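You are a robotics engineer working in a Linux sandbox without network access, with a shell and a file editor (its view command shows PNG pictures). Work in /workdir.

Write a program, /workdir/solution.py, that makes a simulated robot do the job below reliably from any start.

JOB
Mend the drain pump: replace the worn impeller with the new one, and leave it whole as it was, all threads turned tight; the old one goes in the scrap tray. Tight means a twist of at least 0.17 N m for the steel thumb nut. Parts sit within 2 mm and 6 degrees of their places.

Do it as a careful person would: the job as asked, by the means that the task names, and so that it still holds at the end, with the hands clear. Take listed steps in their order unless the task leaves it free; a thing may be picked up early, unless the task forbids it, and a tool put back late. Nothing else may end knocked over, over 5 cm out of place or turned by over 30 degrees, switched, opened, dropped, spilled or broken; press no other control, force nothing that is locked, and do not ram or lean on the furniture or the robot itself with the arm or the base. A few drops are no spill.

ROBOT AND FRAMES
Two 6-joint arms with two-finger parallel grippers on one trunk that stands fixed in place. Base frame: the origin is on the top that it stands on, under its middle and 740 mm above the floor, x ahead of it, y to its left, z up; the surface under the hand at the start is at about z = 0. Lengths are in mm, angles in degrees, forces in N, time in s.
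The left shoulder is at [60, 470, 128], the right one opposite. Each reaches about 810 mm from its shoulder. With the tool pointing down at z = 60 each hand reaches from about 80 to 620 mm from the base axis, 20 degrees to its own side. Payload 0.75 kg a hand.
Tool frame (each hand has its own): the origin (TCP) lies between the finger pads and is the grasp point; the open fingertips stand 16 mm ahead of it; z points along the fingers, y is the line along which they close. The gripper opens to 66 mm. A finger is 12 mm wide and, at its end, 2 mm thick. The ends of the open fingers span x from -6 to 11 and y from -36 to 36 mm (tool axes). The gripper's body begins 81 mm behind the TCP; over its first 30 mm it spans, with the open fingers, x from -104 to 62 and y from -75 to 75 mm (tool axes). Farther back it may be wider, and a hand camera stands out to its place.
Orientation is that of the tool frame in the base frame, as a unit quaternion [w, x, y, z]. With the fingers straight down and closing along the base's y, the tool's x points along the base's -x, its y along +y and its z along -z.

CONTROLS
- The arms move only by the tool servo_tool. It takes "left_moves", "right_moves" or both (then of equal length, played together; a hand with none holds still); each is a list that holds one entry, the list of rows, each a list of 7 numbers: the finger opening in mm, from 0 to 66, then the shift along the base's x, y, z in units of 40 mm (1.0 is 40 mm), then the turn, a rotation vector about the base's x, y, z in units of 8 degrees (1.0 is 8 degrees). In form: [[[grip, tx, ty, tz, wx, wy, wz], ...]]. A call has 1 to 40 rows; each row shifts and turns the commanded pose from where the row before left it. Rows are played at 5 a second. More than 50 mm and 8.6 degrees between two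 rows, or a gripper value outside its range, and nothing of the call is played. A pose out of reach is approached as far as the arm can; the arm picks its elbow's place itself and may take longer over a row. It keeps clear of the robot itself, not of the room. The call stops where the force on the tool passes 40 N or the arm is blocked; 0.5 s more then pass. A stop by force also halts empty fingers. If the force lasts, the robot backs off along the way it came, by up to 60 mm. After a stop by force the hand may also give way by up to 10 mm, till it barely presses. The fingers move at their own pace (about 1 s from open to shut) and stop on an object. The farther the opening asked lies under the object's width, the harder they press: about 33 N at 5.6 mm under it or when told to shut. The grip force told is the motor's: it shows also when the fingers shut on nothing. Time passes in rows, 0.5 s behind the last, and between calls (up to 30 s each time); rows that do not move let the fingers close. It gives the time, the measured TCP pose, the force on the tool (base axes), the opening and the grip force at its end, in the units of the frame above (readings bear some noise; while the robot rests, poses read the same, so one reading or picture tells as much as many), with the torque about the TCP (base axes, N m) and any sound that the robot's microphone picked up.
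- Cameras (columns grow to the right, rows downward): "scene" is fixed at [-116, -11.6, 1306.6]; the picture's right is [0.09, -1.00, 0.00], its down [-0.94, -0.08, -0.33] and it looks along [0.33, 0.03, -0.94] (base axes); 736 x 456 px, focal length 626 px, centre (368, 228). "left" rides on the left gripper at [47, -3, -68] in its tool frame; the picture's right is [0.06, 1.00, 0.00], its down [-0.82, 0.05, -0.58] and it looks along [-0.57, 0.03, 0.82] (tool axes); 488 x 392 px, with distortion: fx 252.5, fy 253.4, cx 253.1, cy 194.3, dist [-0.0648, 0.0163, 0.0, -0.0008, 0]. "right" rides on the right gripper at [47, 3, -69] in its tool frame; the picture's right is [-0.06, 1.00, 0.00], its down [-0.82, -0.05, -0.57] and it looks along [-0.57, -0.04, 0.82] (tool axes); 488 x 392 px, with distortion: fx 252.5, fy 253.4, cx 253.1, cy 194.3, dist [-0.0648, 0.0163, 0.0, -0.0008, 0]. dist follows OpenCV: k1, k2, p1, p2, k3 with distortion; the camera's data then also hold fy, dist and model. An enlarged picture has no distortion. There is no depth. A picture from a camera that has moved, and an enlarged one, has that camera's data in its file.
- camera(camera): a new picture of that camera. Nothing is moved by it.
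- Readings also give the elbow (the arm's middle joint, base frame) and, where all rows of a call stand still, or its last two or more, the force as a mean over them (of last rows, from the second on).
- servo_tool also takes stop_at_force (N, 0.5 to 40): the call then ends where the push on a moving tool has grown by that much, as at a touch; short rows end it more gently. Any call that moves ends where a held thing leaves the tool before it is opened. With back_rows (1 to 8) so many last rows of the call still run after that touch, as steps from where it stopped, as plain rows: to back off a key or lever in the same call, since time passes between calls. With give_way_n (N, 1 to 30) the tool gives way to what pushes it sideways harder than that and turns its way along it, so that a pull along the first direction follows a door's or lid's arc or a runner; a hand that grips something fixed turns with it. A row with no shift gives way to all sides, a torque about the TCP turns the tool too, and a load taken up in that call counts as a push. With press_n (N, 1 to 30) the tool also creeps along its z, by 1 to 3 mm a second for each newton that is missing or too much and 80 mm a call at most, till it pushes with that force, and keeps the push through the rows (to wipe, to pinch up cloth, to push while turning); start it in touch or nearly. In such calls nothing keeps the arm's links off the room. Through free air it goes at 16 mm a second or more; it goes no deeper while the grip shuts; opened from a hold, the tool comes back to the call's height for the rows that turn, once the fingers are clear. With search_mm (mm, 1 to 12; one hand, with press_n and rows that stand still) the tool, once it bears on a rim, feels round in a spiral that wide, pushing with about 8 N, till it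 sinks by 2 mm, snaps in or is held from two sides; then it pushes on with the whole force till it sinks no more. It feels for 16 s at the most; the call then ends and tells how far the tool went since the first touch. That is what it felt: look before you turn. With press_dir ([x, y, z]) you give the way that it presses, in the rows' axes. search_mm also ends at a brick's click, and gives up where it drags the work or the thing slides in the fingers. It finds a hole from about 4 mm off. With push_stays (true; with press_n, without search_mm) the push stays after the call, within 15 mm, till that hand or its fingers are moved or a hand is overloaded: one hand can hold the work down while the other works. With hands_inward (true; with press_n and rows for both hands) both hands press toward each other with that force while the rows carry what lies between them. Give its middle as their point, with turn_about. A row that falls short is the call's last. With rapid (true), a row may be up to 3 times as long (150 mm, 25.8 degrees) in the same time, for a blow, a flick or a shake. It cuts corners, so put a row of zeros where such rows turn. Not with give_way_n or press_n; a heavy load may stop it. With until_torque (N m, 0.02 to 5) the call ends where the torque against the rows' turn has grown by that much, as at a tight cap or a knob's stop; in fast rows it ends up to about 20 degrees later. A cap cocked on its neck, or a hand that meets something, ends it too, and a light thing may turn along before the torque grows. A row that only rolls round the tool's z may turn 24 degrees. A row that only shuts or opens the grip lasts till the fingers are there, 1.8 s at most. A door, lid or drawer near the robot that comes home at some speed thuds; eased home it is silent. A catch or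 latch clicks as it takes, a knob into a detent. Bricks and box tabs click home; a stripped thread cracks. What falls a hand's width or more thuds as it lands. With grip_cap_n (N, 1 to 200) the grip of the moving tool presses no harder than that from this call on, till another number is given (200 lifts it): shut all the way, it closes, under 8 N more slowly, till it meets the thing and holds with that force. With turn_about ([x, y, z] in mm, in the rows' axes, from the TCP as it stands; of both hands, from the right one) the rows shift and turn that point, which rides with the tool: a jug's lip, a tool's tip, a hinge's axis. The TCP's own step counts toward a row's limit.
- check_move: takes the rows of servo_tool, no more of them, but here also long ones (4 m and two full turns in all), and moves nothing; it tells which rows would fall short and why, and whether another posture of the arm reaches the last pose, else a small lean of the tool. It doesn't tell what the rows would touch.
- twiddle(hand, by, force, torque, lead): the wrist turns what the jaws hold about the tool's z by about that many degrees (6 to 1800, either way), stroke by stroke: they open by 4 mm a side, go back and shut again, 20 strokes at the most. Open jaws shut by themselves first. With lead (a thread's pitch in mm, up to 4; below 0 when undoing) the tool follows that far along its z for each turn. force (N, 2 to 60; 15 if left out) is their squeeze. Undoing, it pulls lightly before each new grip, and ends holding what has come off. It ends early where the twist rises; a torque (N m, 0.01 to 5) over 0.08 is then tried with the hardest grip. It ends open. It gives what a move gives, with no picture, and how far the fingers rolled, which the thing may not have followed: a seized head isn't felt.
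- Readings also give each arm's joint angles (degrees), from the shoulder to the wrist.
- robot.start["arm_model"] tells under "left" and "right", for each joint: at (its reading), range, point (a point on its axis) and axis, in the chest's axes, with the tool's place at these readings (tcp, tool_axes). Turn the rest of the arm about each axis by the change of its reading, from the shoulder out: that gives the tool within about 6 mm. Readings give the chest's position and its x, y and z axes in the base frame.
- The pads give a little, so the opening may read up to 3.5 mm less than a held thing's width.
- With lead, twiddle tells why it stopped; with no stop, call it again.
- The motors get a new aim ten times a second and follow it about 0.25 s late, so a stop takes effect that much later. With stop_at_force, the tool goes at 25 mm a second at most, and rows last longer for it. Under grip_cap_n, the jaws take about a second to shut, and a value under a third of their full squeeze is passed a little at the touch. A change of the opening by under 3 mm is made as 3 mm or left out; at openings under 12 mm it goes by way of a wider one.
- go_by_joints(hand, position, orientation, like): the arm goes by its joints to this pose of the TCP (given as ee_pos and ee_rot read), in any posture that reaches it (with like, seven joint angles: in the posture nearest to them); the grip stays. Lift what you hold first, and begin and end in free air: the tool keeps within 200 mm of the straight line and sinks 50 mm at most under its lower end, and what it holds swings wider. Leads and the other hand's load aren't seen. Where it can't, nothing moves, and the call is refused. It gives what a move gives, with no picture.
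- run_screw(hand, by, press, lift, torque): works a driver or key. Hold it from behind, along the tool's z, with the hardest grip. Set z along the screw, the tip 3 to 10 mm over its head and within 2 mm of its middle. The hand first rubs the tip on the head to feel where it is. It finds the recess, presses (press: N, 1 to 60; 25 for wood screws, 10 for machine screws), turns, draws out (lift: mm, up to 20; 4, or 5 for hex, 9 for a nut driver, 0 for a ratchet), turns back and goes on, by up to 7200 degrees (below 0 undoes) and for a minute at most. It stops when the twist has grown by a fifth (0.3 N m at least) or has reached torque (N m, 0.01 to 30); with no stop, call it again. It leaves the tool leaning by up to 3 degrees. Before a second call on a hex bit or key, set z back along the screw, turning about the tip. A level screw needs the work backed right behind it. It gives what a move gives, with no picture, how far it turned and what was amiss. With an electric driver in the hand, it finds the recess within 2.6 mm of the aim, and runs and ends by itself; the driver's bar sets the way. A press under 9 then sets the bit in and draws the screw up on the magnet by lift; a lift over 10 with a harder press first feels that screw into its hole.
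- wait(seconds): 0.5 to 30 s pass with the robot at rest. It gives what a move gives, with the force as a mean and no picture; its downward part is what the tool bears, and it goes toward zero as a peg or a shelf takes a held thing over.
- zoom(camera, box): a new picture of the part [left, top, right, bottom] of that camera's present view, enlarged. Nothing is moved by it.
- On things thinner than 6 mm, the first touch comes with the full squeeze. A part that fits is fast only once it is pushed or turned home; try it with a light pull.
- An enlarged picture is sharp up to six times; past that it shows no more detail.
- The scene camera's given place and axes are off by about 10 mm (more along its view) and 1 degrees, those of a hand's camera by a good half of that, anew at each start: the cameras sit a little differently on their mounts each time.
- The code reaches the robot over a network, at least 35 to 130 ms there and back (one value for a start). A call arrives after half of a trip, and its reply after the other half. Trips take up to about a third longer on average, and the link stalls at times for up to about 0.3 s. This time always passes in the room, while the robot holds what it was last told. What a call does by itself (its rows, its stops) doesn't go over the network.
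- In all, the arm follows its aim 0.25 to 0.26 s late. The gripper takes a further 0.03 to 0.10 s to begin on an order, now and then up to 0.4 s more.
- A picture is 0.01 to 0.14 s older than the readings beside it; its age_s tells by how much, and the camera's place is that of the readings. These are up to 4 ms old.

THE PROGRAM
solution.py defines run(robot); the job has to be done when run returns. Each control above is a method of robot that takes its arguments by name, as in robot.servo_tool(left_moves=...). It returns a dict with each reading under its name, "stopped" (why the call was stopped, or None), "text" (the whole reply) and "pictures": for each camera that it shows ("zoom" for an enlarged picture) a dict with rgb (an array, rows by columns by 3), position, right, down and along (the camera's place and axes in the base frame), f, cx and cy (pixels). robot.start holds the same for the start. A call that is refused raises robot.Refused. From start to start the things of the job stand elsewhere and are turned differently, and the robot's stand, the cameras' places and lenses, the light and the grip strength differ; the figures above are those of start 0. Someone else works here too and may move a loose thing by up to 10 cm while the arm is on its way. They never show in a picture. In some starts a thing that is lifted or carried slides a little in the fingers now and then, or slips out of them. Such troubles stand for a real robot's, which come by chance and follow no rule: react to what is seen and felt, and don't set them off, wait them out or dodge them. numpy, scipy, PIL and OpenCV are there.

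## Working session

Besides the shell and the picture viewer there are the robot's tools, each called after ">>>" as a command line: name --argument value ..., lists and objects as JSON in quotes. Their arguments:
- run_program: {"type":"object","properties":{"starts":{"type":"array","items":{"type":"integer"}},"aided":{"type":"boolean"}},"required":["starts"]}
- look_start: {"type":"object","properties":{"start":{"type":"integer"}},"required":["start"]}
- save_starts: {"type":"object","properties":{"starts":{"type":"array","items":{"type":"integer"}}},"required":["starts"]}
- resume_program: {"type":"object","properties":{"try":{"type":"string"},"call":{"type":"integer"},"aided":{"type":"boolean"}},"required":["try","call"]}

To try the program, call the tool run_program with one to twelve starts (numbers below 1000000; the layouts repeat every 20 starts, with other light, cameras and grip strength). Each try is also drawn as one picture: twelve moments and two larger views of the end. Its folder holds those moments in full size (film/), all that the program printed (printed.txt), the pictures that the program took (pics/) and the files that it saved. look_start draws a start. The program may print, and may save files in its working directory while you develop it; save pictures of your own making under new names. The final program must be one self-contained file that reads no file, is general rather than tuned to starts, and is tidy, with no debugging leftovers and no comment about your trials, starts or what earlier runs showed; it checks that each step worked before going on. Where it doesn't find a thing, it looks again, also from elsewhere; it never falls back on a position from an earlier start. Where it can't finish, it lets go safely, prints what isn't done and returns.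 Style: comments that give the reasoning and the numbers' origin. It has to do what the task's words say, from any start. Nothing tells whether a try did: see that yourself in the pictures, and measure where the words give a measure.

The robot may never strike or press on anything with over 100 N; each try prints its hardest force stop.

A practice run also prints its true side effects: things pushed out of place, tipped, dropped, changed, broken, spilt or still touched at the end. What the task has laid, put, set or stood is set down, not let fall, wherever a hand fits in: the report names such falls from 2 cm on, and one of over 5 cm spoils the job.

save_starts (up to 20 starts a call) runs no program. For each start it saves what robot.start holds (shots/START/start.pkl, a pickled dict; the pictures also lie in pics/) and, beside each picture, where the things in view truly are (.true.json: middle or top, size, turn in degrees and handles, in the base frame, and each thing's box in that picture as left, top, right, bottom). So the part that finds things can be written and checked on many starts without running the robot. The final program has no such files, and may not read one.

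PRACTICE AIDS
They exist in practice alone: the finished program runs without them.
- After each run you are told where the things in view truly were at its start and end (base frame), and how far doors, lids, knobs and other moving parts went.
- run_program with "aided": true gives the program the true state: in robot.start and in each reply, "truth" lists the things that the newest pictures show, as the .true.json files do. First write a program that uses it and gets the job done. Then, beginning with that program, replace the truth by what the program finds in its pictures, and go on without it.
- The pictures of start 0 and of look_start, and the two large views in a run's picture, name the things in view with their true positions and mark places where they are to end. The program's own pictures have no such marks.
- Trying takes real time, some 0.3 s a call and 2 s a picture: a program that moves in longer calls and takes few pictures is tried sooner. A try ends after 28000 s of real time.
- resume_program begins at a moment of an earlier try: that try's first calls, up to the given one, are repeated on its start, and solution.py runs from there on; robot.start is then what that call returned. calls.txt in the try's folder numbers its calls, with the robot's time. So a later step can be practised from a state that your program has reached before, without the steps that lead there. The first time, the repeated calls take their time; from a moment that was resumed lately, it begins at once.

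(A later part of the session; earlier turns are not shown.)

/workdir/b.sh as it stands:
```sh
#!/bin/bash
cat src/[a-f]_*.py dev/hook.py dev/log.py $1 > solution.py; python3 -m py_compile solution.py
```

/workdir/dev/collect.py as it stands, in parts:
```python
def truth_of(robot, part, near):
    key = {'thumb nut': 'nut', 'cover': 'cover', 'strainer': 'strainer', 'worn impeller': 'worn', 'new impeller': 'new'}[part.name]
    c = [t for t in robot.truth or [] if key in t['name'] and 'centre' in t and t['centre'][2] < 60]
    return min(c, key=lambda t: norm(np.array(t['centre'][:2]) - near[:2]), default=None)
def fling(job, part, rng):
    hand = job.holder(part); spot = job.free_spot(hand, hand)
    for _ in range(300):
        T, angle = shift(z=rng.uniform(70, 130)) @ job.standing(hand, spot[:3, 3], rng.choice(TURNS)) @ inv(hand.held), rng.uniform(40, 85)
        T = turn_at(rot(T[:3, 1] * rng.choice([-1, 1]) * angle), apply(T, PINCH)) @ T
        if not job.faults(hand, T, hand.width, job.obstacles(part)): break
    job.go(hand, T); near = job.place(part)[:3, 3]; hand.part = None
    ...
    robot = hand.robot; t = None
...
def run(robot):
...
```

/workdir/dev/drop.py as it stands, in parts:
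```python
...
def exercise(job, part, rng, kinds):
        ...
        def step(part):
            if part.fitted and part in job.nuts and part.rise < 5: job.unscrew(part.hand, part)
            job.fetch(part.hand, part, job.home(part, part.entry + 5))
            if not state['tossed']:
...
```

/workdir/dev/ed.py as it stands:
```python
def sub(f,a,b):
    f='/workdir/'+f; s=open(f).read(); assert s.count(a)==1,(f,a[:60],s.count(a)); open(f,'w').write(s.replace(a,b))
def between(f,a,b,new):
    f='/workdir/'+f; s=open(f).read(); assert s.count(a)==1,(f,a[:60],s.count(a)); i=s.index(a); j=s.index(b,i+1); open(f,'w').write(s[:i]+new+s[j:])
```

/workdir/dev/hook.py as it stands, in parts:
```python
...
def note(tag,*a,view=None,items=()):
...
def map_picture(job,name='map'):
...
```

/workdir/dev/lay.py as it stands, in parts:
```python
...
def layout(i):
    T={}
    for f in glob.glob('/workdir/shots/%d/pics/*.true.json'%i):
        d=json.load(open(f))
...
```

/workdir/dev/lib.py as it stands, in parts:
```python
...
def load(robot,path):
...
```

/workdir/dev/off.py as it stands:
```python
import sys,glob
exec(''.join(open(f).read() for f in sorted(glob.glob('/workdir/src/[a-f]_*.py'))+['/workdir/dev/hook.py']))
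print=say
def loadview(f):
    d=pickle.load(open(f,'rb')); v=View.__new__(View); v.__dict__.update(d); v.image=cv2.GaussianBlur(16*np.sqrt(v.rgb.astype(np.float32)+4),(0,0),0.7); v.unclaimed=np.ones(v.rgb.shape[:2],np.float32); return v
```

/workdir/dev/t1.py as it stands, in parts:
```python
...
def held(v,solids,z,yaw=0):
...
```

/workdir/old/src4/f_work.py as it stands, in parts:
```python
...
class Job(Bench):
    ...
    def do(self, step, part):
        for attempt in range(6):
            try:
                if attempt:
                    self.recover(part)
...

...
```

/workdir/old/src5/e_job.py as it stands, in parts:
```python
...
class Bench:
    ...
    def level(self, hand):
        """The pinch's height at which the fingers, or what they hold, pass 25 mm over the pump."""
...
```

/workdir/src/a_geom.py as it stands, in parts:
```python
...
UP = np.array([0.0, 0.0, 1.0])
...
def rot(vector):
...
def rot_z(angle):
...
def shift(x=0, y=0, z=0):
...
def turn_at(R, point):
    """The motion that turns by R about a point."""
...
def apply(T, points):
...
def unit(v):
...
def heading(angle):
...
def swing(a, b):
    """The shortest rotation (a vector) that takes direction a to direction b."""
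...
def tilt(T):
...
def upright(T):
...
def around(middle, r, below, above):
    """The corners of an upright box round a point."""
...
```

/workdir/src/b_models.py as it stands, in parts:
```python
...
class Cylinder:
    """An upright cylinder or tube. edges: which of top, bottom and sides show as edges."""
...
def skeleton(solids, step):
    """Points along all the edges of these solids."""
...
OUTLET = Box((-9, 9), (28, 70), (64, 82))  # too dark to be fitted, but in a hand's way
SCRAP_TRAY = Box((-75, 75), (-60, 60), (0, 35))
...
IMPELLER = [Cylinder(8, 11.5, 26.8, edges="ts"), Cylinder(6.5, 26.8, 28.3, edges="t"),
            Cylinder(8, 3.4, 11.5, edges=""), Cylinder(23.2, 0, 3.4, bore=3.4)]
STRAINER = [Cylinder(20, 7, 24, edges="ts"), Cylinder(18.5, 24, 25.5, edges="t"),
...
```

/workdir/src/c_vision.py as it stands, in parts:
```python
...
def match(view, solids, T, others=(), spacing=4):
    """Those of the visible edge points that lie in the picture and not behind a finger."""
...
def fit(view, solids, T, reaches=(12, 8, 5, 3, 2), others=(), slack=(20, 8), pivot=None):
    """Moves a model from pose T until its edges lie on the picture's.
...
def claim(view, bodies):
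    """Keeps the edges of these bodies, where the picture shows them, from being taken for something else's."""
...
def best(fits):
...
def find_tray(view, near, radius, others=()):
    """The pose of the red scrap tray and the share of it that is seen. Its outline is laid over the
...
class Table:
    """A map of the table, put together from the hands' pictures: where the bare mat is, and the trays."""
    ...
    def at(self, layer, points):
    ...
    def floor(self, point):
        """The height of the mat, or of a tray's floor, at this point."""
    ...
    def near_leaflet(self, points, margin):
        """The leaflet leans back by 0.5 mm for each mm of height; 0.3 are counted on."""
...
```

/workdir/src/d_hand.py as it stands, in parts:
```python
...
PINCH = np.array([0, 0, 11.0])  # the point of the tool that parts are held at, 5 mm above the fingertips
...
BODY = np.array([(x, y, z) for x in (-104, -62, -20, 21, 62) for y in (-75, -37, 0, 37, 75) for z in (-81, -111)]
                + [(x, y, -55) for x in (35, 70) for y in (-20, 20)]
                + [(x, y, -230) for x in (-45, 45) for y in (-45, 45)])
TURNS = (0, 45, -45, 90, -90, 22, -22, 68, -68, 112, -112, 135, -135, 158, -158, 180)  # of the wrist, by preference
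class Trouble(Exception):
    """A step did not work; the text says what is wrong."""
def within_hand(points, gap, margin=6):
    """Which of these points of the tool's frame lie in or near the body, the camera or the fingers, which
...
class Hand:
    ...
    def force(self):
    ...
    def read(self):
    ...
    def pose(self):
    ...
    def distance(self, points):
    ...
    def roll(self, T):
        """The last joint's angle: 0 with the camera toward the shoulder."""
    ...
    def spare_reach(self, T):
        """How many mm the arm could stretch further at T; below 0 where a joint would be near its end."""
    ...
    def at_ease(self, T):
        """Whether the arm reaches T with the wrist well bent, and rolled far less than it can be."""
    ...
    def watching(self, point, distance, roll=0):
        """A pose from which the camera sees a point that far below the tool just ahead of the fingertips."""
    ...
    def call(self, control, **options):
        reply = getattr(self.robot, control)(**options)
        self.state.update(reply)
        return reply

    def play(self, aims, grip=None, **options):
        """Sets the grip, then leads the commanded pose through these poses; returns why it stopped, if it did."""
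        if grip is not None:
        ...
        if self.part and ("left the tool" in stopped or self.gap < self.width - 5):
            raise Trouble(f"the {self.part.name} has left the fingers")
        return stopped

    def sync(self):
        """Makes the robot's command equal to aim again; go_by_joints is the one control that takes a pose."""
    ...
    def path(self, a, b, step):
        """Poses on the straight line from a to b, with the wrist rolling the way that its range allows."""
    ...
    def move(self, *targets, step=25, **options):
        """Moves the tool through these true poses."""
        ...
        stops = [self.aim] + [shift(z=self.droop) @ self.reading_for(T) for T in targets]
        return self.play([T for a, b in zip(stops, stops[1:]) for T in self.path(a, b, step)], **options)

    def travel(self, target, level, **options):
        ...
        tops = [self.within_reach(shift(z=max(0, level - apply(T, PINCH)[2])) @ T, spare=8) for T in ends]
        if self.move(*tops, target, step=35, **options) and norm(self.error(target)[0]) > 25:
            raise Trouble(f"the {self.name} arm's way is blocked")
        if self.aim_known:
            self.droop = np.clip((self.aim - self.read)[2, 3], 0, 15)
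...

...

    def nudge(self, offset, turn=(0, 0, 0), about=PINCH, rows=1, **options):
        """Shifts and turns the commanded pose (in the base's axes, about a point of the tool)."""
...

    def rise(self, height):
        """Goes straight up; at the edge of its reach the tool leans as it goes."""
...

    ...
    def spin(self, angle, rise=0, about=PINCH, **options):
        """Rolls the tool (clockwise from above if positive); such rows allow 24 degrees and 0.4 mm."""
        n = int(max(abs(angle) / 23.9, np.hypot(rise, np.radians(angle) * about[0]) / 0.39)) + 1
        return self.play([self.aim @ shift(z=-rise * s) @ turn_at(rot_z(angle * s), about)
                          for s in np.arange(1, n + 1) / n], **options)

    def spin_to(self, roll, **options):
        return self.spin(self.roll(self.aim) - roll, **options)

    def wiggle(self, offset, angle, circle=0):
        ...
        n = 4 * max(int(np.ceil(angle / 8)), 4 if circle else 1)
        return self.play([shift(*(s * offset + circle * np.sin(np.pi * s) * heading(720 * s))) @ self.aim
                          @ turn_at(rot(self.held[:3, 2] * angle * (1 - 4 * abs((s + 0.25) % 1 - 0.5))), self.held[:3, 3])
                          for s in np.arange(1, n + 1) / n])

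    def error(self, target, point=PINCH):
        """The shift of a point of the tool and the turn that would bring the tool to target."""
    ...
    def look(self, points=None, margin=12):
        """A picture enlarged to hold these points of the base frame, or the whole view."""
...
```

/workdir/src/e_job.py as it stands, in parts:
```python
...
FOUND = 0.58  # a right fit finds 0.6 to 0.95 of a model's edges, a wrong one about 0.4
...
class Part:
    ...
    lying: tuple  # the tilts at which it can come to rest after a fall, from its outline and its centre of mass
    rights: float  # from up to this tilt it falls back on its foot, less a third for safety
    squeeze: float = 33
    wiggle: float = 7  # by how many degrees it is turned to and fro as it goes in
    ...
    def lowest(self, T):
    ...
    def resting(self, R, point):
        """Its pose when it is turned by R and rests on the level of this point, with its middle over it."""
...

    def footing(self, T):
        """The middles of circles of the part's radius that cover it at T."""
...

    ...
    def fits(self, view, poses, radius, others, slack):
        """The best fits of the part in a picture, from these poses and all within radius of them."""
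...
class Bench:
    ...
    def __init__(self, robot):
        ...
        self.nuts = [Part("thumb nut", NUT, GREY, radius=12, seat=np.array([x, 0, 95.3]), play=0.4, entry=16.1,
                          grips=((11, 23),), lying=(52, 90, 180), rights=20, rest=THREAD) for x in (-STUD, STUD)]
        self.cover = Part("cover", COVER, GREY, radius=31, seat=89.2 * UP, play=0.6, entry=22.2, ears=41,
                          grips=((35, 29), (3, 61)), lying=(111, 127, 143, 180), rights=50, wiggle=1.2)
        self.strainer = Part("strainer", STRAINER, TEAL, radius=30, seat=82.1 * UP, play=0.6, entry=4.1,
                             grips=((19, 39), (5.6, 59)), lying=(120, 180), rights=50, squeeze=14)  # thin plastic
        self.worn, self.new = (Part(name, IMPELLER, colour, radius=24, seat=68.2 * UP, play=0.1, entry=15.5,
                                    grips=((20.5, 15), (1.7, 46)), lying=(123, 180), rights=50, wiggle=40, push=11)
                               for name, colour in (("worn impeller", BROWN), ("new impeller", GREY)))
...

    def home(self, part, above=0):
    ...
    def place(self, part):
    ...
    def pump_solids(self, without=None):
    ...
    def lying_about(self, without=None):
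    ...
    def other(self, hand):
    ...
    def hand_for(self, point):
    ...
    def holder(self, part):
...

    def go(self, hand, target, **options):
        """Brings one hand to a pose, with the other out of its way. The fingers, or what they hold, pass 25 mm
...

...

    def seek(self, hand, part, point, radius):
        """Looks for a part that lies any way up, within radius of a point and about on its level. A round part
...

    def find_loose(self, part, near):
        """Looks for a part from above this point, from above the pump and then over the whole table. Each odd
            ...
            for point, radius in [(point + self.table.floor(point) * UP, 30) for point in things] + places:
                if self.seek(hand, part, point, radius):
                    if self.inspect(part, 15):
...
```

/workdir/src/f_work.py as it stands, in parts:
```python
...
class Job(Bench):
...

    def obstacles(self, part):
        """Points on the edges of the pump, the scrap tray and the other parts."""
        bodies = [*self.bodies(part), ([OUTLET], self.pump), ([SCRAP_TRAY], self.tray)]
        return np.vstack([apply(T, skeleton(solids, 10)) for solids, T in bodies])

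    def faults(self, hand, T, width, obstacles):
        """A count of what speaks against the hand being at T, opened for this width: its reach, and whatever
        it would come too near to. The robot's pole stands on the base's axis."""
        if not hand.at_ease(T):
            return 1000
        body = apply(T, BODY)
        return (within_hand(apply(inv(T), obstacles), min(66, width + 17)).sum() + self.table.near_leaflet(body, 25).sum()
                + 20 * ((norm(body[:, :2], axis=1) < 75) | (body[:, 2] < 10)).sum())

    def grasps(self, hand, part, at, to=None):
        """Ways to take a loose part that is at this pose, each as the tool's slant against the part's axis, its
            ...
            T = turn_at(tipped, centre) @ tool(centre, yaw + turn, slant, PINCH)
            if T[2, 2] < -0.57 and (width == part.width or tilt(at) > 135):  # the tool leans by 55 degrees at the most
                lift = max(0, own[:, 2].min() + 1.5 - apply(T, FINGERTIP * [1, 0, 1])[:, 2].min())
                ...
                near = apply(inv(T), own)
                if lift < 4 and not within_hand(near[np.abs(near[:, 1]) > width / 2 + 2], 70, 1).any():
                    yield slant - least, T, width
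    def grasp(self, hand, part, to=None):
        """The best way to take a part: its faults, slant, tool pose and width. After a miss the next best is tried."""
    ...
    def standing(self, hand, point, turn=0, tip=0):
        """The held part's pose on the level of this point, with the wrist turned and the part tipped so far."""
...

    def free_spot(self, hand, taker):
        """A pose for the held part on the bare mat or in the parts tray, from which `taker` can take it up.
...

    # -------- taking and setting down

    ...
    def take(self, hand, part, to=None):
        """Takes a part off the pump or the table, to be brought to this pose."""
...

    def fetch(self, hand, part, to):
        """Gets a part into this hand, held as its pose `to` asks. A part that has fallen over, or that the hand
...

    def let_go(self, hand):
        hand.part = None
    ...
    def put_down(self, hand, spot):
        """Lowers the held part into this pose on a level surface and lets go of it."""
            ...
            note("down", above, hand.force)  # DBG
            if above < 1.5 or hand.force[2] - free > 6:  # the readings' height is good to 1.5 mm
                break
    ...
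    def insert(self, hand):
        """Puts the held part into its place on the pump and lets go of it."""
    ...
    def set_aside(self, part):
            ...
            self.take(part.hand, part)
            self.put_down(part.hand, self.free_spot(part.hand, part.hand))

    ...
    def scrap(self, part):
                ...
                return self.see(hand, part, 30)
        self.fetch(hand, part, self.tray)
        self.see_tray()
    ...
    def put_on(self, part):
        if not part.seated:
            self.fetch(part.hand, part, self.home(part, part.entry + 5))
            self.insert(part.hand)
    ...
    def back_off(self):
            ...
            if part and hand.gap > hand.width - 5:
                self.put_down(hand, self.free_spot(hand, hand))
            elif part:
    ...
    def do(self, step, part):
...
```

```bash
cd /workdir && python3 - <<'E'
exec(open('dev/ed.py').read())
f='src/b_models.py'
sub(f,'Cylinder(8, 3.4, 11.5, edges=""), Cylinder(23.2, 0, 3.4, bore=3.4)]','''Cylinder(8, 3.4, 11.5, edges=""), Cylinder(23.2, 0, 3.4, bore=3.4),
            Cylinder(19, 11.4, 11.5, edges="")]  # the circle within the corners of its five vanes''')

f='src/d_hand.py'
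sub(f,'''        reply = getattr(self.robot, control)(**options)
        self.state.update(reply)
''','''        try:
            reply = getattr(self.robot, control)(**options)
        except self.robot.Refused as refusal:
            raise Trouble(f"the {self.name} arm can't move so: {refusal}") from refusal
        self.state.update(reply)
''')
sub(f,'''    def play(self, aims, grip=None, **options):
        """Sets the grip, then leads the commanded pose through these poses; returns why it stopped, if it did."""''','''    def play(self, aims, grip=None, **options):
        """Sets the grip, then leads the commanded pose through these poses."""''')
sub(f,'''            raise Trouble(f"the {self.part.name} has left the fingers")
        return stopped
''','''            raise Trouble(f"the {self.part.name} has left the fingers")
        if stopped and "left the tool" not in stopped:
            raise Trouble(f"the {self.name} hand meets something")
''')
sub(f,'''        return self.play([T for a, b in zip(stops''','''        self.play([T for a, b in zip(stops''')
sub(f,'''        if self.move(*tops, target, step=35, **options) and norm(self.error(target)[0]) > 25:
            raise Trouble(f"the {self.name} arm's way is blocked")
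''','''        self.move(*tops, target, step=35, **options)
''')
between(f,'    def nudge(self','    def rise(self','''    def nudge(self, offset, turn=(0, 0, 0), about=PINCH, rows=1):
        """Shifts and turns the commanded pose (in the base's axes, about a point of the tool)."""
        centre, rows = apply(self.aim, about), max(rows, int(norm(offset) / 25 + norm(turn) / 8) + 1)
        self.play([shift(*(s * np.array(offset, float))) @ turn_at(rot(s * np.array(turn, float)), centre) @ self.aim
                   for s in np.arange(1, rows + 1) / rows])

''')
sub(f,'''        return self.play([self.aim @ shift(z=-rise * s) @ turn_at(rot_z(angle * s), about)
                          for s''','''        self.play([self.aim @ shift(z=-rise * s) @ turn_at(rot_z(angle * s), about)
                   for s''')
sub(f,'        return self.spin(self.roll','        self.spin(self.roll')
sub(f,'''        return self.play([shift(*(s * offset + circle * np.sin(np.pi * s) * heading(720 * s))) @ self.aim
                          @ turn_at(rot(self.held[:3, 2] * angle * (1 - 4 * abs((s + 0.25) % 1 - 0.5))), self.held[:3, 3])
                          for s in np.arange(1, n + 1) / n])''','''        self.play([shift(*(s * offset + circle * np.sin(np.pi * s) * heading(720 * s))) @ self.aim
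                   @ turn_at(rot(self.held[:3, 2] * angle * (1 - 4 * abs((s + 0.25) % 1 - 0.5))), self.held[:3, 3])
                   for s in np.arange(1, n + 1) / n])''')

f='src/e_job.py'
sub(f,'''    rights: float  # from up to this tilt it falls back on its foot, less a third for safety
''','')
sub(f,'lying=(52, 90, 180), rights=20,','lying=(50, 90, 180),')
sub(f,'lying=(111, 127, 143, 180), rights=50,','lying=(109, 127, 143, 180),')
sub(f,'lying=(120, 180), rights=50,','lying=(120, 180),')
sub(f,'lying=(123, 180), rights=50,','lying=(127, 180),')
sub(f,'''    def go(self, hand, target, **options):''','''    def obstacles(self, part):
        """Points on the edges of the pump, the scrap tray and the other parts."""
        bodies = [*self.bodies(part), ([OUTLET], self.pump), ([SCRAP_TRAY], self.tray)]
        return np.vstack([apply(T, skeleton(solids, 10)) for solids, T in bodies])

    def faults(self, hand, T, width, obstacles):
        """A count of what speaks against the hand being at T, opened for this width: its reach, and whatever
        it would come too near to. The robot's pole stands on the base's axis."""
        if not hand.at_ease(T):
            return 1000
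        body = apply(T, BODY)
        return (within_hand(apply(inv(T), obstacles), min(66, width + 17)).sum() + self.table.near_leaflet(body, 25).sum()
                + 20 * ((norm(body[:, :2], axis=1) < 75) | (body[:, 2] < 10)).sum())

    def go(self, hand, target, **options):''')
between(f,'    def seek(self','    def find_loose(self','''    def seek(self, views, part, point, radius):
        """Looks in these pictures for a part that lies any way up, within radius of a point and about on its level.

        A round part seen from one end fits part of its model seen from the other, so the pose that accounts for
        the most edges wins, not the one that misses the fewest.
        """
        others, unsure, found = self.bodies(part), 3 if point[2] < 10 else 12, []
        places = [other.middle(self.place(other)) for other in self.parts if other is not part and self.place(other) is not None]

        def length(view, T):  # of the edges that should show; their points are 4 pixels apart
            return 4 * len(match(view, part.solids, T, others)[0]) * norm(part.middle(T) - view.pose[:3, 3]) / view.f
        for view in views:
            claim(view, others)
        for view, tip in itertools.product(views, (0, 25, *part.lying)):  # at 25 degrees it leans on something
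            poses = [part.resting(rot_z(yaw) @ rot([tip, 0, 0]), point) for yaw in range(0, 360, 20 if tip % 180 else 360)]
            for T, score in part.fits(view, poses, radius, others, (8, 8, unsure, 8, 8, 10)):
                if score >= FOUND and length(view, T) > 4 * part.radius:
                    evidence = length(view, T) * (score - 0.5)
                    for second in (second for second in views if second is not view):
                        T, score = fit(second, part.solids, T, (14, 8, 5, 3, 2), others, (2, 2), part.height / 2 * UP)
                        evidence += length(second, T) * (score - 0.5)
                    if part.lowest(T) > -5 and all(norm(part.middle(T) - place) > 15 for place in places):
                        found.append((T, evidence))
        T, evidence = best(found)
        for view in views: note("seek", part.name, point, *([] if T is None else [part.middle(T), part.lowest(T), tilt(T), round(evidence), sorted({(round(tilt(T) / 5) * 5, round(e, -1)) for T, e in found}, key=lambda x: -x[1])[:5]]), view=view, items=[(part.solids, T) for T in [T] if T is not None])  # DBG
        if evidence < 2.5 * part.radius * (len(views) - 1) or T is None:  # a true pose gets over 5 times the radius
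            return False
        part.pose = turn_at(rot(swing(T[:3, 2], UP)), part.middle(T)) @ T if tilt(T) < 6 else T
        return True

    def inspect(self, part, radius):
        """Seeks a part from close above the place where it is thought to be. It is seen from two sides, for one
        picture of a circle leaves two ways in which it may be tipped."""
        middle, views, obstacles = part.middle(part.pose), [], self.obstacles(part)
        hand, point = self.hand_for(middle), np.r_[middle[:2], max(0, part.lowest(part.pose))]
        for side in (1, -1):
            poses = [hand.watching(middle, distance, side * roll) for distance in (100, 130, 170) for roll in (70, 100, 40)]
            self.go(hand, next((T for T in poses if not self.faults(hand, T, 66, obstacles)), poses[-1]))
            views.append(hand.look(part.surroundings(point, radius)))
        return self.seek(views, part, point, radius)

''')
sub(f,'if self.seek(hand, part, point, radius):','if self.seek([hand.look(part.surroundings(point, radius))], part, point, radius):')
sub(f,'''    def footing(self, T):''','''    def surroundings(self, point, radius):
        """A box that holds the part wherever it lies within radius of this point."""
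        return around(point, radius + self.radius + self.ears, 0, 2 * self.radius)

    def footing(self, T):''')

f='src/f_work.py'
between(f,'    def obstacles(self','    def grasps(self','''    def bound_for(self, part):
        """The hand that is to bring a loose part to its last place, and that place."""
        return (self.right, self.tray) if part is self.worn else (part.hand, self.home(part, part.entry + 5))

''')
sub(f,'''            if T[2, 2] < -0.57 and (width == part.width or tilt(at) > 135):  # the tool leans by 55 degrees at the most''',
'''            if T[2, 2] < -0.64 and (width == part.width or tilt(at) > 100):  # the tool leans by 50 degrees at the most''')
sub(f,'''                if lift < 4 and not within_hand(near[np.abs(near[:, 1]) > width / 2 + 2], 70, 1).any():''',
'''                if (lift < 4 and not within_hand(near[np.abs(near[:, 1]) > width / 2 + 2], 70, 1).any()
                        and hand.spare_reach(T @ shift(z=-65)) > -25):  # from where the hand comes''')
between(f,'    def free_spot(self','    # -------- taking and setting down','''    def spots(self, hand, taker, tip, margin):
        """Poses for the held part, tipped so far, with this margin round them on the bare mat or in the parts
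        tray. They lie within easy reach, and near the pump unless another hand is to take the part."""
        part, table, obstacles = hand.part, self.table, self.obstacles(hand.part)
        room = table.room - max(part.radius, part.width / 2 + 15) - margin
        points = table.POINTS[::4, ::4].reshape(-1, 3)
        points = points[(np.abs(hand.distance(points) - 410) < 155) & (table.at(room, points) > 0)]
        if taker is hand:  # what both hands reach is kept free for parts that change hands
            cost = norm(points - self.pump[:3, 3], axis=1) + 200 * (self.other(hand).distance(points) < 620)
        else:
            cost = np.maximum(hand.distance(points), taker.distance(points))

        def serves(spot):
            footing = part.footing(spot)
            return (table.at(room, footing).min() > 0  # and a finger needs 22 mm between two parts
                    and all(norm(footing[:, None] - other.footing(other.pose), axis=2).min()
                            > part.radius + other.radius + 22 + margin for other in self.lying_about())
                    and not self.faults(hand, spot @ inv(hand.held), hand.width, obstacles))
        for point in points[np.argsort(cost)][:150]:
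            poses = (self.standing(hand, point + table.floor(point) * UP, turn, tip) for turn in TURNS)
            yield from itertools.islice(filter(serves, poses), 1)

    def free_spot(self, hand):
        """A pose in which to leave the held part, so that it can be taken again and be brought on its way.

        The tool can lean by a good 40 degrees either way before its body nears the table, so a fallen part is
        turned by about 80 degrees at a time, and settles on its foot or in the nearest pose that it can lie in.
        """
        part, obstacles = hand.part, self.obstacles(hand.part)
        slant = norm(swing(-UP, hand.held[:3, 2]))
        for tip in (tip for tip in range(0, 181, 10) if abs(tip - slant) < 46):
            rest = min((0, *part.lying), key=lambda rest: abs(rest - tip))
            takers = [(hand, None)] if rest else [self.bound_for(part), (hand, None)]
            for (taker, to), margin in itertools.product(takers, (50, 25, 8) if tip else (25, 8)):
                for spot in self.spots(hand, taker, tip, margin):
                    ways = self.grasps(taker, part, spot if rest else upright(spot), to)
                    ways = itertools.takewhile(lambda way: abs(way[0]) < rest - 30 or 0 <= way[0] < 15, ways)
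                    if any(not self.faults(taker, T, width, obstacles) for _, T, width in ways):
                        note("spot", spot[:3, 3], tip, margin, slant, hand.roll(spot @ inv(hand.held)), taker.name, to is not None)  # DBG
                        return spot
        raise Trouble(f"there is no free place for the {part.name}")

''')
between(f,'    def fetch(self','    def let_go(self','''    def fetch(self, part):
        """Gets a part into the hand that is to bring it to its last place, held as that place asks. A part that
        has fallen over, or that the hand gets at only aslant or not at all, is first stood in a better place."""
        hand, to = self.bound_for(part)
        for _ in range(6):
            first = part.hand
            if not part.fitted:
                ways = {each: self.grasp(each, part, to if each is hand else None) for each in (hand, self.other(hand))}
                if ways[hand][0] == 0 and 0 <= ways[hand][1] < 15:
                    return self.take(hand, part, to)
                first = min(ways, key=lambda each: (ways[each][0], max(35, abs(ways[each][1]))))
            elif first is hand:
                return self.take(hand, part, to)
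            self.take(first, part)
            self.put_down(first, self.free_spot(first))
        raise Trouble(f"the {part.name} can't be brought into the {hand.name} hand")

''')
sub(f,'hand.force[2] - free > 6:  # the readings','hand.force[2] - free > 4:  # the readings')
sub(f,'self.free_spot(part.hand, part.hand)','self.free_spot(part.hand)')
sub(f,'self.free_spot(hand, hand)','self.free_spot(hand)')
sub(f,'self.fetch(hand, part, self.tray)','self.fetch(part)')
sub(f,'self.fetch(part.hand, part, self.home(part, part.entry + 5))','self.fetch(part)')
E
sed -i 's/free_spot(hand, hand)/free_spot(hand)/; s/free_spot(part.hand, part.hand)/free_spot(part.hand)/; s/job.fetch(part.hand, part, job.home(part, part.entry + 5))/job.fetch(part)/' dev/drop.py dev/collect.py; ./b.sh dev/full.py; cat dev/t10.py; ls runs/03[0-4]*/ck_0.pkl | wc -l
```

```text
exec(open('/workdir/dev/off.py').read())
def replan(run,i):
    class R: start=pickle.load(open('/workdir/shots/%d/start.pkl'%(i%20),'rb'))
    job=Job(R()); d=pickle.load(open(run+'/ck_0.pkl','rb')); job.pump=d['job']['pump']; vs=[loadview(f) for f in sorted(glob.glob(run+'/v/*_tray*.pkl'))[:4]]; P=(job.pump_solids(),job.pump); job.table=Table(vs,P)
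    job.tray=best(find_tray(v,(320,-250),250,[P]) for v in vs)[0]; t=time.time()
    try: job.plan()
    except Trouble as e: print(i,e)
    print(i,'%.1f s'%(time.time()-t)); return job
if __name__=='__main__':
    ims=[]; note=lambda *a,**k:0
    for run in sys.argv[1:]:
        i=int(run.split('start')[1]); job=replan(run,i)
        map_picture(job,'/tmp/m'); im=cv2.imread('/tmp/m.png'); cv2.putText(im,str(i),(5,310),0,.8,(255,255,255),2); ims.append(im if len(sys.argv)<10 else cv2.resize(im,None,fx=.7,fy=.7,interpolation=cv2.INTER_AREA))
    n=2 if len(sys.argv)<10 else 4
    ims+=[0*ims[0]]*(-len(ims)%n); cv2.imwrite('/workdir/m1.png',np.vstack([np.hstack(ims[k:k+n]) for k in range(0,len(ims),n)]))
28
```

```bash
cd /workdir && cat > dev/t10.py <<'E'
exec(open('/workdir/dev/off.py').read())
note=lambda *a,**k:0
class Sim(Job):
    def take(s,hand,part,to=None):
        f,sl,T,w=s.grasp(hand,part,to); hand.part,hand.held,hand.width=part,inv(T)@s.place(part),w; hand.T=T
        s.log.append('%s%s%s%s'%(hand.name[0].upper(),part.name[:2],'/%d'%sl if sl else '','!%d'%f if f else '')); part.fitted,part.pose=False,None
    def put_down(s,hand,spot):
        p=hand.part; t=tilt(spot); rest=min((0,*p.lying),key=lambda r:abs(r-t)); ax=unit(swing(UP,spot[:3,2]))
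        p.pose=p.resting(rot(ax*(rest-t))@spot[:3,:3],np.r_[p.middle(spot)[:2],p.lowest(spot)]); hand.part=None; s.spots_.append((p,p.pose))
        if t>1: s.log.append('t%d'%round(t))
    def place(s,part):
        h=s.holder(part); return h.T@h.held if h else Job.place(s,part)
def setup(run):
    i=int(run.split('start')[1])
    class R: start=pickle.load(open('/workdir/shots/%d/start.pkl'%(i%20),'rb'))
    job=Sim(R()); job.log=[]; job.spots_=[]; d=pickle.load(open(run+'/ck_0.pkl','rb')); job.pump=d['job']['pump']
    vs=[loadview(f) for f in sorted(glob.glob(run+'/v/*_tray*.pkl'))[:4]]; P=(job.pump_solids(),job.pump); job.table=Table(vs,P)
    job.tray=best(find_tray(v,(320,-250),250,[P]) for v in vs)[0]
    for part in job.parts:
        seat=job.home(part)[:3,3]; wish={job.worn:job.right,job.new:job.left}.get(part,job.hand_for(job.pump[:3,3])); part.hand=wish if wish.distance(seat)<545 else job.hand_for(seat)
    from lay import layout
    job.new.pose=shift(*layout(i)['new impeller']['centre'][:2],4) if 0 else shift(*newpos(i),4)
    return i,job
def newpos(i):
    import json
    for f in glob.glob('/workdir/shots/%d/pics/*.true.json'%(i%20)):
        d=json.load(open(f)); d=d if isinstance(d,list) else d.get('things',d)
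        for t in d:
            if t['name']=='new impeller' and 'centre' in t: return t['centre'][:2]
    return 330,300
def play(job):
    for p in (*job.nuts,job.cover,job.strainer): job.take(p.hand,p); job.put_down(p.hand,job.free_spot(p.hand))
    job.fetch(job.worn); h=job.right; job.worn.pose=job.tray@shift(z=4); h.part=None; job.log.append('|')
    for p in (job.new,job.strainer,job.cover,*job.nuts): job.fetch(p); p.hand.part=None; p.fitted=True
sys.path.insert(0,'/workdir/dev')
RUNS={int(r.split('start')[1].split('/')[0]):os.path.dirname(r) for r in sorted(glob.glob('/workdir/runs/03[0-4]*/ck_0.pkl')) if glob.glob(os.path.dirname(r)+'/v/*_tray*.pkl')}
if __name__=='__main__':
    ims=[]
    for i in map(int,sys.argv[1:]) if sys.argv[1:] else sorted(RUNS):
        i,job=setup(RUNS[i]); t=time.time()
        try: play(job)
        except Trouble as e: job.log.append(str(e))
        print(i,'%.0fs'%(time.time()-t),' '.join(job.log))
        for p,T in job.spots_: p.pose=T
        map_picture(job,'/tmp/m'); im=cv2.imread('/tmp/m.png'); cv2.putText(im,str(i),(5,310),0,.8,(255,255,255),2); ims.append(cv2.resize(im,None,fx=.6,fy=.6,interpolation=cv2.INTER_AREA))
    ims+=[0*ims[0]]*(-len(ims)%4); cv2.imwrite('/workdir/m1.png',np.vstack([np.hstack(ims[k:k+4]) for k in range(0,len(ims),4)]))
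E
sed -i '/from lay import layout/d; s/shift(\*layout(i)\[.new impeller.\]\[.centre.\]\[:2\],4) if 0 else //' dev/t10.py; time python3 dev/t10.py
```

```text
0 1s Lth Rth Rco Rst Rwo | Lne Rne Rst Rco Lth Rth
1 2s Rth Rth Rco Rst Rwo | Lne Rne Rst Rco Rth Rth
2 1s Lth Rth Lco Lst Lwo Rwo | Lne Lst Lco Lth Rth
3 1s Lth Lth Lco Lst Lwo Rwo | Lne Lst Lco Lth Lth
4 1s Rth Rth Rco Rst Rwo | Lne Rne Rst Rco Rth Rth
5 1s Lth Rth Rco Rst Rwo | Lne Rne Rst Rco Lth Rth
6 1s Lth Lth Lco Lst Lwo Rwo | Lne Lst Lco Lth Lth
7 1s Rth Rth Rco Rst Rwo | Lne Rne Rst Rco Rth Rth
8 1s Lth Lth Lco Lst Rwo | Lne Lst Lco Lth Lth/14
9 1s Lth Lth Lco Lst Lwo Rwo | Lne Lst Lco Lth Lth
10 2s Rth Rth Rco Rst Rwo | Lne Rne Rst Rco Rth Rth
11 1s Lth Lth Lco Lst Lwo Rwo | Lne Lst Lco Lth Lth/14
12 1s Lth Lth Lco Lst Lwo Rwo | Lne Lst Lco Lth Lth/42 Lth
13 2s Rth Rth Rco Rst Rwo | Lne Rne/7 Rst Rco Rth Rth
14 1s Lth Lth Lco Lst Rwo | Lne Lst Lco Lth Lth/14
15 1s Lth Rth Rco Rst Rwo | Lne Rne Rst Rco Lth Rth
16 1s Lth Rth Lco Lst Lwo Rwo | Lne Lst Lco Lth Rth
17 1s Lth Rth Lco Lst Lwo Rwo | Lne Lst Lco Lth Rth
18 1s Lth Lth Lco Lst Lwo Rwo | Lne Lst Lco Lth Lth/14
19 1s Lth Lth Lco Lst Lwo Rwo | Lne Lst Lco Lth Lth
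real	1m15.882s
user	1m11.411s
sys	0m4.428s
```

```bash
cd /workdir && python3 - <<'E'
exec(open('dev/ed.py').read())
f='src/f_work.py'
sub(f,'''        part, obstacles = hand.part, self.obstacles(hand.part)
        slant = norm(swing(-UP, hand.held[:3, 2]))
''','''        part, slant = hand.part, norm(swing(-UP, hand.held[:3, 2]))
        obstacles = np.vstack([self.obstacles(part), *(apply(self.home(nut), nut.points) for nut in self.nuts)])
''')
sub(f,'''        for _ in range(6):
            first = part.hand
''','''        for attempt in range(6):
            first = part.hand
''')
sub(f,'''                if ways[hand][0] == 0 and 0 <= ways[hand][1] < 15:
''','''                faults, slant = ways[hand][:2]
                if not faults and (0 <= slant < 15 or attempt > 3 and abs(slant) < 30):
''')
E
python3 dev/t10.py 8 11 12 13 14 18 15 0
```

```text
8 1s Lth Lth Lco Lst Rwo | Lne Lst Lco Lth Lth/14
11 1s Lth Lth Lco Lst Lwo Rwo | Lne Lst Lco Lth Lth/14
12 1s Lth Lth Lco Lst Lwo Rwo | Lne Lst Lco Lth Lth/14
13 2s Rth Rth Rco Rst Rwo | Lne Rne/7 Rst Rco Rth Rth
14 1s Lth Lth Lco Lst Rwo | Lne Lst Lco Lth Lth/14
18 1s Lth Lth Lco Lst Lwo Rwo | Lne Lst Lco Lth Lth/14
15 1s Lth Rth Rco Rst Rwo | Lne Rne Rst Rco Lth Rth
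0 1s Lth Rth Rco Rst Rwo | Lne Rne Rst Rco Lth Rth
```

View /workdir/m1.png

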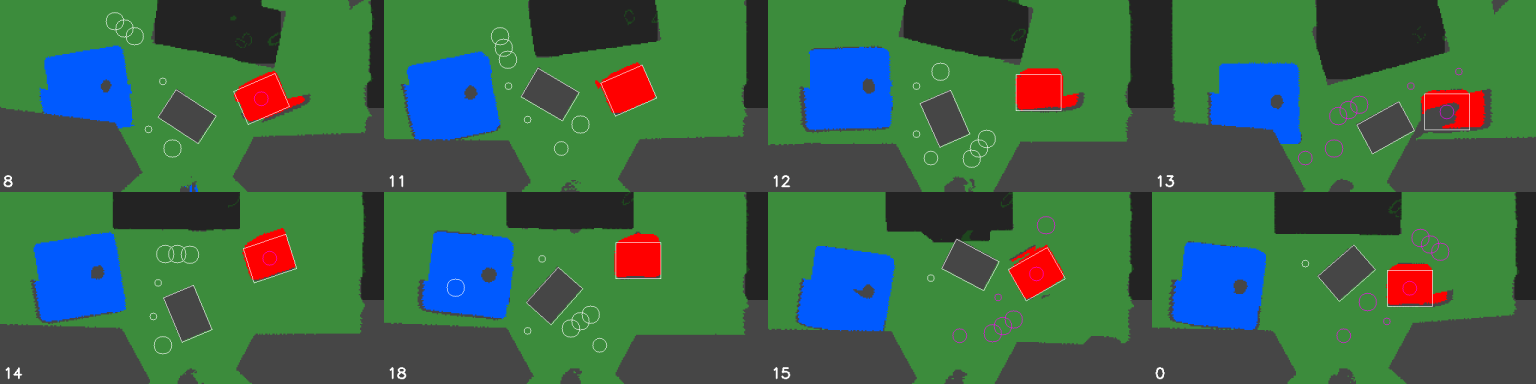

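```bash
cd /workdir && python3 - <<'E'
exec(open('dev/ed.py').read())
f='src/f_work.py'
sub(f,'''            cost = norm(points - self.pump[:3, 3], axis=1) + 200 * (self.other(hand).distance(points) < 620)''',
'''            cost = np.abs(norm(points - self.pump[:3, 3], axis=1) - 180) + 200 * (self.other(hand).distance(points) < 620)''')
sub(f,'''They lie within easy reach, and near the pump unless another hand is to take the part."""''','''They lie within easy reach and, unless another hand is to take the part, about 180 mm from the pump,
        where the gripper's body clears it."""''')
E
python3 dev/t10.py | grep -v 'NOTHING' | cut -c1-90 | grep '/\|!\|free\|brought'; cat > dev/d1.py <<'E'
def PLAN(job, rng):
    exercise(job, job.new, rng, [0])
    exercise(job, job.nuts[0], rng, [0, 0])
    job.do(job.set_aside, job.nuts[1])
    exercise(job, job.cover, rng, [0])
    exercise(job, job.strainer, rng, [0])
    exercise(job, job.worn, rng, [0])
E
./b.sh "dev/drop.py dev/d1.py"
```

```text
(no output)
```

>>> run_program --starts '[9,12,13,3,5,18]' --aided true

```text
start 9: the program ran to its end; ended at 398 s after 228 calls; force stops 0; side effects: drain impeller is still touched; picture: runs/035_start9/film.png
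truly, at the start (base frame, mm): pump motor middle [312.0, 50.0, 56.0], turned -109.0 degrees; new impeller middle [307.0, 282.0, 18.0], turned -90.0 degrees; lint strainer middle [308.0, 51.0, 95.0], turned -109.0 degrees; pump cover middle [308.0, 51.0, 113.0], turned -109.0 degrees; steel thumb nut middle [328.0, 108.0, 103.0], turned -109.0 degrees; steel thumb nut middle [289.0, -6.0, 103.0], turned -109.0 degrees; scrap tray top [262.0, -210.0, 4.0], turned -99.0 degrees; scrap tray middle [262.0, -210.0, 18.0], turned -99.0 degrees; pump leaflet middle [558.0, -10.0, 133.0], turned -86.0 degrees; pump parts tray middle [297.0, 342.0, 8.0], turned -90.0 degrees
truly, at the end (base frame, mm): pump motor middle [312.0, 50.0, 56.0], turned -109.0 degrees; new impeller middle [77.0, 554.0, 113.0], turned -158.0 degrees; pump cover middle [308.0, 51.0, 113.0], turned -109.0 degrees; steel thumb nut middle [328.0, 108.0, 103.0], turned -109.0 degrees; steel thumb nut middle [289.0, -6.0, 103.0], turned -109.0 degrees; scrap tray top [262.0, -210.0, 4.0], turned -99.0 degrees; pump parts tray middle [297.0, 342.0, 8.0], turned -90.0 degrees; orange t-shirt middle [123.0, 947.0, 25.0], its own corners (two of the hem, then the upper outer ends) [[37.0, 946.0, 2.0], [121.0, 914.0, 14.0], [100.0, 1046.0, 1.0], [107.0, 873.0, 1.0]], the middle of its top edge [189.0, 1034.0, 3.0], 19% lying open; scrap tray middle [262.0, -210.0, 18.0], turned -99.0 degrees
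MISHAP 60 tossed do>step
MISHAP 103 the fingers miss the new impeller do>step>fetch>take
MISHAP 146 the fingers miss the new impeller do>step>fetch>take
e 1827, in run
  File "solution.py", line 1871, in run
  File "solution.py", line 1876, in PLAN
  File "solution.py", line 1864, in exercise
  File "solution.py", line 1721, in do
  File "solution.py", line 1715, in recover
  File "solution.py", line 1289, in find_loose
  File "solution.py", line 1268, in inspect
  File "solution.py", line 1253, in seek
  File "solution.py", line 1785, in note
  File "solution.py", line 1764, in loose
  File "solution.py", line 1764, in <genexpr>
KeyError: 'yaw'

start 12: the program ran to its end; ended at 4040 s after 2007 calls; force stops 0; side effects: worn impeller is still touched; picture: runs/035_start12/film.png
truly, at the start (base frame, mm): pump motor middle [244.0, 44.0, 56.0], turned -156.0 degrees; new impeller middle [347.0, 300.0, 18.0], turned -89.0 degrees; lint strainer middle [243.0, 47.0, 95.0], turned -156.0 degrees; pump cover middle [243.0, 47.0, 113.0], turned -156.0 degrees; steel thumb nut middle [298.0, 72.0, 103.0], turned -156.0 degrees; steel thumb nut middle [188.0, 23.0, 103.0], turned -156.0 degrees; scrap tray top [330.0, -272.0, 4.0], turned -89.0 degrees; scrap tray middle [330.0, -272.0, 18.0], turned -89.0 degrees; pump leaflet middle [562.0, -23.0, 133.0], turned -104.0 degrees; pump parts tray middle [336.0, 360.0, 8.0], turned -89.0 degrees
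truly, at the end (base frame, mm): pump motor middle [243.0, 45.0, 56.0], turned -157.0 degrees; new impeller middle [377.0, 159.0, 14.0], turned -8.0 degrees; lint strainer middle [123.0, -84.0, 13.0], turned -144.0 degrees; pump cover middle [365.0, 348.0, 28.0], turned -89.0 degrees; steel thumb nut middle [397.0, 77.0, 9.0], turned 154.0 degrees; steel thumb nut middle [204.0, 170.0, 9.0], turned 51.0 degrees; worn impeller middle [232.0, -74.0, 27.0], turned -11.0 degrees; scrap tray middle [330.0, -272.0, 18.0], turned -89.0 degrees; pump leaflet middle [562.0, -23.0, 133.0], turned -104.0 degrees; pump parts tray middle [339.0, 357.0, 8.0], turned -88.0 degrees
MISHAP 60 tossed do>step
MISHAP 192 tossed do>step
MISHAP 352 the thumb nut can't be brought into the left hand do>step>fetch
MISHAP 525 the thumb nut can't be brought into the left hand do>step>fetch
MISHAP 705 the thumb nut can't be brought into the left hand do>step>fetch
MISHAP 766 tossed do>step
MISHAP 959 the thumb nut can't be brought into the left hand do>step>fetch
MISHAP 1139 the thumb nut can't be brought into the left hand do>step>fetch
MISHAP 1320 the thumb nut can't be brought into the left hand do>step>fetch
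MISHAP 1509 the thumb nut can't be brought into the left hand do>step>fetch
MISHAP 1740 tossed do>step
MISHAP 1804 tossed do>step
MISHAP 1920 tossed do>step
Traceback (most recent call last):
  File "solution.py", line 1827, in run
  File "solution.py", line 1871, in run
  File "solution.py", line 1881, in PLAN
  File "solution.py", line 1864, in exercise
  File "solution.py", line 1722, in do
  File "solution.py", line 1863, in step
  File "solution.py", line 1385, in free_spot
AttributeError: 'NoneType' object has no attribute 'lying'

start 13: the program ran to its end; ended at 756 s after 409 calls; force stops 5, the hardest at 69 N; side effects: none; picture: runs/035_start13/film.png
truly, at the start (base frame, mm): pump motor middle [224.0, -141.0, 56.0], turned -61.0 degrees; new impeller middle [306.0, 217.0, 18.0], turned -90.0 degrees; lint strainer middle [221.0, -143.0, 95.0], turned -61.0 degrees; pump cover middle [221.0, -143.0, 113.0], turned -61.0 degrees; steel thumb nut middle [192.0, -90.0, 103.0], turned -61.0 degrees; steel thumb nut middle [250.0, -195.0, 103.0], turned -61.0 degrees; scrap tray top [272.0, -342.0, 4.0], turned -88.0 degrees; pump parts tray middle [297.0, 277.0, 8.0], turned -90.0 degrees; scrap tray middle [272.0, -342.0, 18.0], turned -88.0 degrees; pump leaflet middle [509.0, -129.0, 133.0], turned -75.0 degrees
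truly, at the end (base frame, mm): pump motor middle [222.0, -140.0, 56.0], turned -62.0 degrees; new impeller middle [356.0, -226.0, 14.0], turned 157.0 degrees; pump cover middle [219.0, -141.0, 113.0], turned -62.0 degrees; steel thumb nut middle [633.0, -409.0, 10.0], turned -24.0 degrees; steel thumb nut middle [247.0, -194.0, 103.0], turned -62.0 degrees; scrap tray top [272.0, -342.0, 4.0], turned -88.0 degrees; pump leaflet middle [509.0, -129.0, 133.0], turned -75.0 degrees; pump parts tray middle [297.0, 277.0, 8.0], turned -90.0 degrees; scrap tray middle [272.0, -342.0, 18.0], turned -88.0 degrees
MISHAP 89 tossed do>step
MISHAP 196 tossed do>step
MISHAP 251 the thumb nut has left the fingers do>step>fetch>put_down>go>travel>move>play
MISHAP 321 the right hand meets something do>recover>find_loose>inspect>go>travel>move>play
MISHAP 343 the right hand meets something do>recover>find_loose>inspect>go>travel>move>play
MISHAP 365 the right hand meets something do>recover>find_loose>inspect>go>travel>move>play
MISHAP 387 the right hand meets something do>recover>find_loose>inspect>go>travel>move>play
MISHAP 409 the right hand meets something do>recover>find_loose>inspect>go>travel>move>play
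TROUBLE the right hand meets something 409

start 3: the program ran to its end; ended at 1542 s after 941 calls; force stops 0; side effects: none; picture: runs/035_start3/film.png
truly, at the start (base frame, mm): pump motor middle [328.0, 104.0, 56.0], turned -115.0 degrees; new impeller middle [329.0, 341.0, 18.0], turned -94.0 degrees; lint strainer middle [324.0, 105.0, 95.0], turned -115.0 degrees; pump cover middle [324.0, 105.0, 113.0], turned -115.0 degrees; steel thumb nut middle [350.0, 160.0, 103.0], turned -115.0 degrees; steel thumb nut middle [299.0, 51.0, 103.0], turned -115.0 degrees; scrap tray top [406.0, -217.0, 4.0], turned -109.0 degrees; scrap tray middle [406.0, -217.0, 18.0], turned -109.0 degrees; pump parts tray middle [324.0, 401.0, 8.0], turned -94.0 degrees; pump leaflet middle [606.0, 120.0, 133.0], turned -95.0 degrees
truly, at the end (base frame, mm): pump motor middle [327.0, 104.0, 56.0], turned -115.0 degrees; new impeller middle [162.0, 144.0, 14.0], turned 131.0 degrees; lint strainer middle [266.0, 431.0, 17.0], turned 117.0 degrees; pump cover middle [213.0, -31.0, 24.0], turned 44.0 degrees; steel thumb nut middle [243.0, 226.0, 9.0], turned -112.0 degrees; steel thumb nut middle [370.0, 334.0, 13.0], turned 27.0 degrees; worn impeller middle [324.0, 105.0, 82.0], turned -115.0 degrees; scrap tray top [406.0, -217.0, 4.0], turned -109.0 degrees; pump parts tray middle [322.0, 401.0, 8.0], turned -94.0 degrees; scrap tray middle [406.0, -217.0, 18.0], turned -109.0 degrees
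MISHAP 66 tossed do>step
MISHAP 192 tossed do>step
MISHAP 258 tossed do>step
MISHAP 411 tossed do>step
MISHAP 492 tossed do>step
MISHAP 574 the strainer is not where it was do>step>fetch>take>reach_for>see
MISHAP 598 the strainer is not where it was do>step>fetch>take>reach_for>see
MISHAP 622 the strainer is not where it was do>step>fetch>take>reach_for>see
MISHAP 778 the strainer can't be brought into the left hand do>step>fetch
MISHAP 892 the fingers miss the strainer do>step>fetch>take
MISHAP 941 the strainer is not where it was left do>step>fetch>put_down
TROUBLE the strainer is not where it was left 941

start 5: the program ran to its end; ended at 1293 s after 796 calls; force stops 0; side effects: none; picture: runs/035_start5/film.png
truly, at the start (base frame, mm): pump motor middle [298.0, -28.0, 56.0], turned -102.0 degrees; new impeller middle [322.0, 296.0, 18.0], turned -94.0 degrees; lint strainer middle [295.0, -27.0, 95.0], turned -102.0 degrees; pump cover middle [295.0, -27.0, 113.0], turned -102.0 degrees; steel thumb nut middle [307.0, 32.0, 103.0], turned -102.0 degrees; steel thumb nut middle [283.0, -86.0, 103.0], turned -102.0 degrees; scrap tray top [338.0, -268.0, 4.0], turned -98.0 degrees; scrap tray middle [338.0, -268.0, 18.0], turned -98.0 degrees; pump leaflet middle [594.0, 105.0, 133.0], turned -92.0 degrees; pump parts tray middle [316.0, 357.0, 8.0], turned -94.0 degrees
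truly, at the end (base frame, mm): pump motor middle [298.0, -29.0, 56.0], turned -102.0 degrees; new impeller middle [429.0, -149.0, 14.0], turned -8.0 degrees; lint strainer middle [468.0, -369.0, 13.0], turned -2.0 degrees; pump cover middle [517.0, -242.0, 24.0], turned 25.0 degrees; steel thumb nut middle [241.0, 144.0, 9.0], turned 162.0 degrees; steel thumb nut middle [198.0, -181.0, 9.0], turned 5.0 degrees; worn impeller middle [3.0, -163.0, 14.0], turned -72.0 degrees; scrap tray top [338.0, -268.0, 4.0], turned -98.0 degrees; scrap tray middle [338.0, -268.0, 18.0], turned -98.0 degrees; pump parts tray middle [316.0, 357.0, 8.0], turned -94.0 degrees
MISHAP 91 tossed do>step
MISHAP 248 tossed do>step
MISHAP 408 tossed do>step
MISHAP 560 tossed do>step
MISHAP 623 tossed do>step
MISHAP 684 the worn impeller has left the fingers do>step>toss>go>travel>move>play
DONE

start 18: the program ran to its end; ended at 2059 s after 1156 calls; force stops 0; side effects: worn impeller is still touched; picture: runs/035_start18/film.png
truly, at the start (base frame, mm): pump motor middle [291.0, 72.0, 56.0], turned -42.0 degrees; new impeller middle [355.0, 287.0, 18.0], turned -96.0 degrees; lint strainer middle [288.0, 70.0, 95.0], turned -42.0 degrees; pump cover middle [288.0, 70.0, 113.0], turned -42.0 degrees; steel thumb nut middle [244.0, 109.0, 103.0], turned -42.0 degrees; steel thumb nut middle [333.0, 30.0, 103.0], turned -42.0 degrees; scrap tray top [407.0, -210.0, 4.0], turned -89.0 degrees; scrap tray middle [407.0, -210.0, 18.0], turned -89.0 degrees; pump parts tray middle [352.0, 348.0, 8.0], turned -96.0 degrees; pump leaflet middle [609.0, 15.0, 133.0], turned -90.0 degrees
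truly, at the end (base frame, mm): pump motor middle [290.0, 84.0, 56.0], turned -36.0 degrees; new impeller middle [141.0, 154.0, 14.0], turned -179.0 degrees; lint strainer middle [409.0, 325.0, 17.0], turned 44.0 degrees; pump cover middle [557.0, 352.0, 24.0], turned 78.0 degrees; steel thumb nut middle [428.0, 146.0, 9.0], turned -107.0 degrees; steel thumb nut middle [317.0, 290.0, 13.0], turned 9.0 degrees; worn impeller middle [375.0, -56.0, 24.0], turned -67.0 degrees; scrap tray top [407.0, -210.0, 4.0], turned -89.0 degrees; scrap tray middle [407.0, -210.0, 18.0], turned -89.0 degrees; pump leaflet middle [609.0, 15.0, 133.0], turned -90.0 degrees; pump parts tray middle [352.0, 348.0, 8.0], turned -96.0 degrees
MISHAP 60 tossed do>step
MISHAP 140 the new impeller is not where it was do>step>fetch>take>reach_for>see
MISHAP 260 tossed do>step
MISHAP 352 tossed do>step
MISHAP 508 the thumb nut has left the fingers do>step>fetch>put_down>go>travel>move>play
MISHAP 702 tossed do>step
MISHAP 760 tossed do>step
MISHAP 874 the fingers miss the strainer do>step>fetch>take
MISHAP 895 the pump is not where it was do>recover>on_pump>see_fitted>see_pump
MISHAP 1035 tossed do>step
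Traceback (most recent call last):
  File "solution.py", line 1827, in run
  File "solution.py", line 1871, in run
  File "solution.py", line 1881, in PLAN
  File "solution.py", line 1864, in exercise
  File "solution.py", line 1722, in do
  File "solution.py", line 1863, in step
  File "solution.py", line 1385, in free_spot
AttributeError: 'NoneType' object has no attribute 'lying'
```

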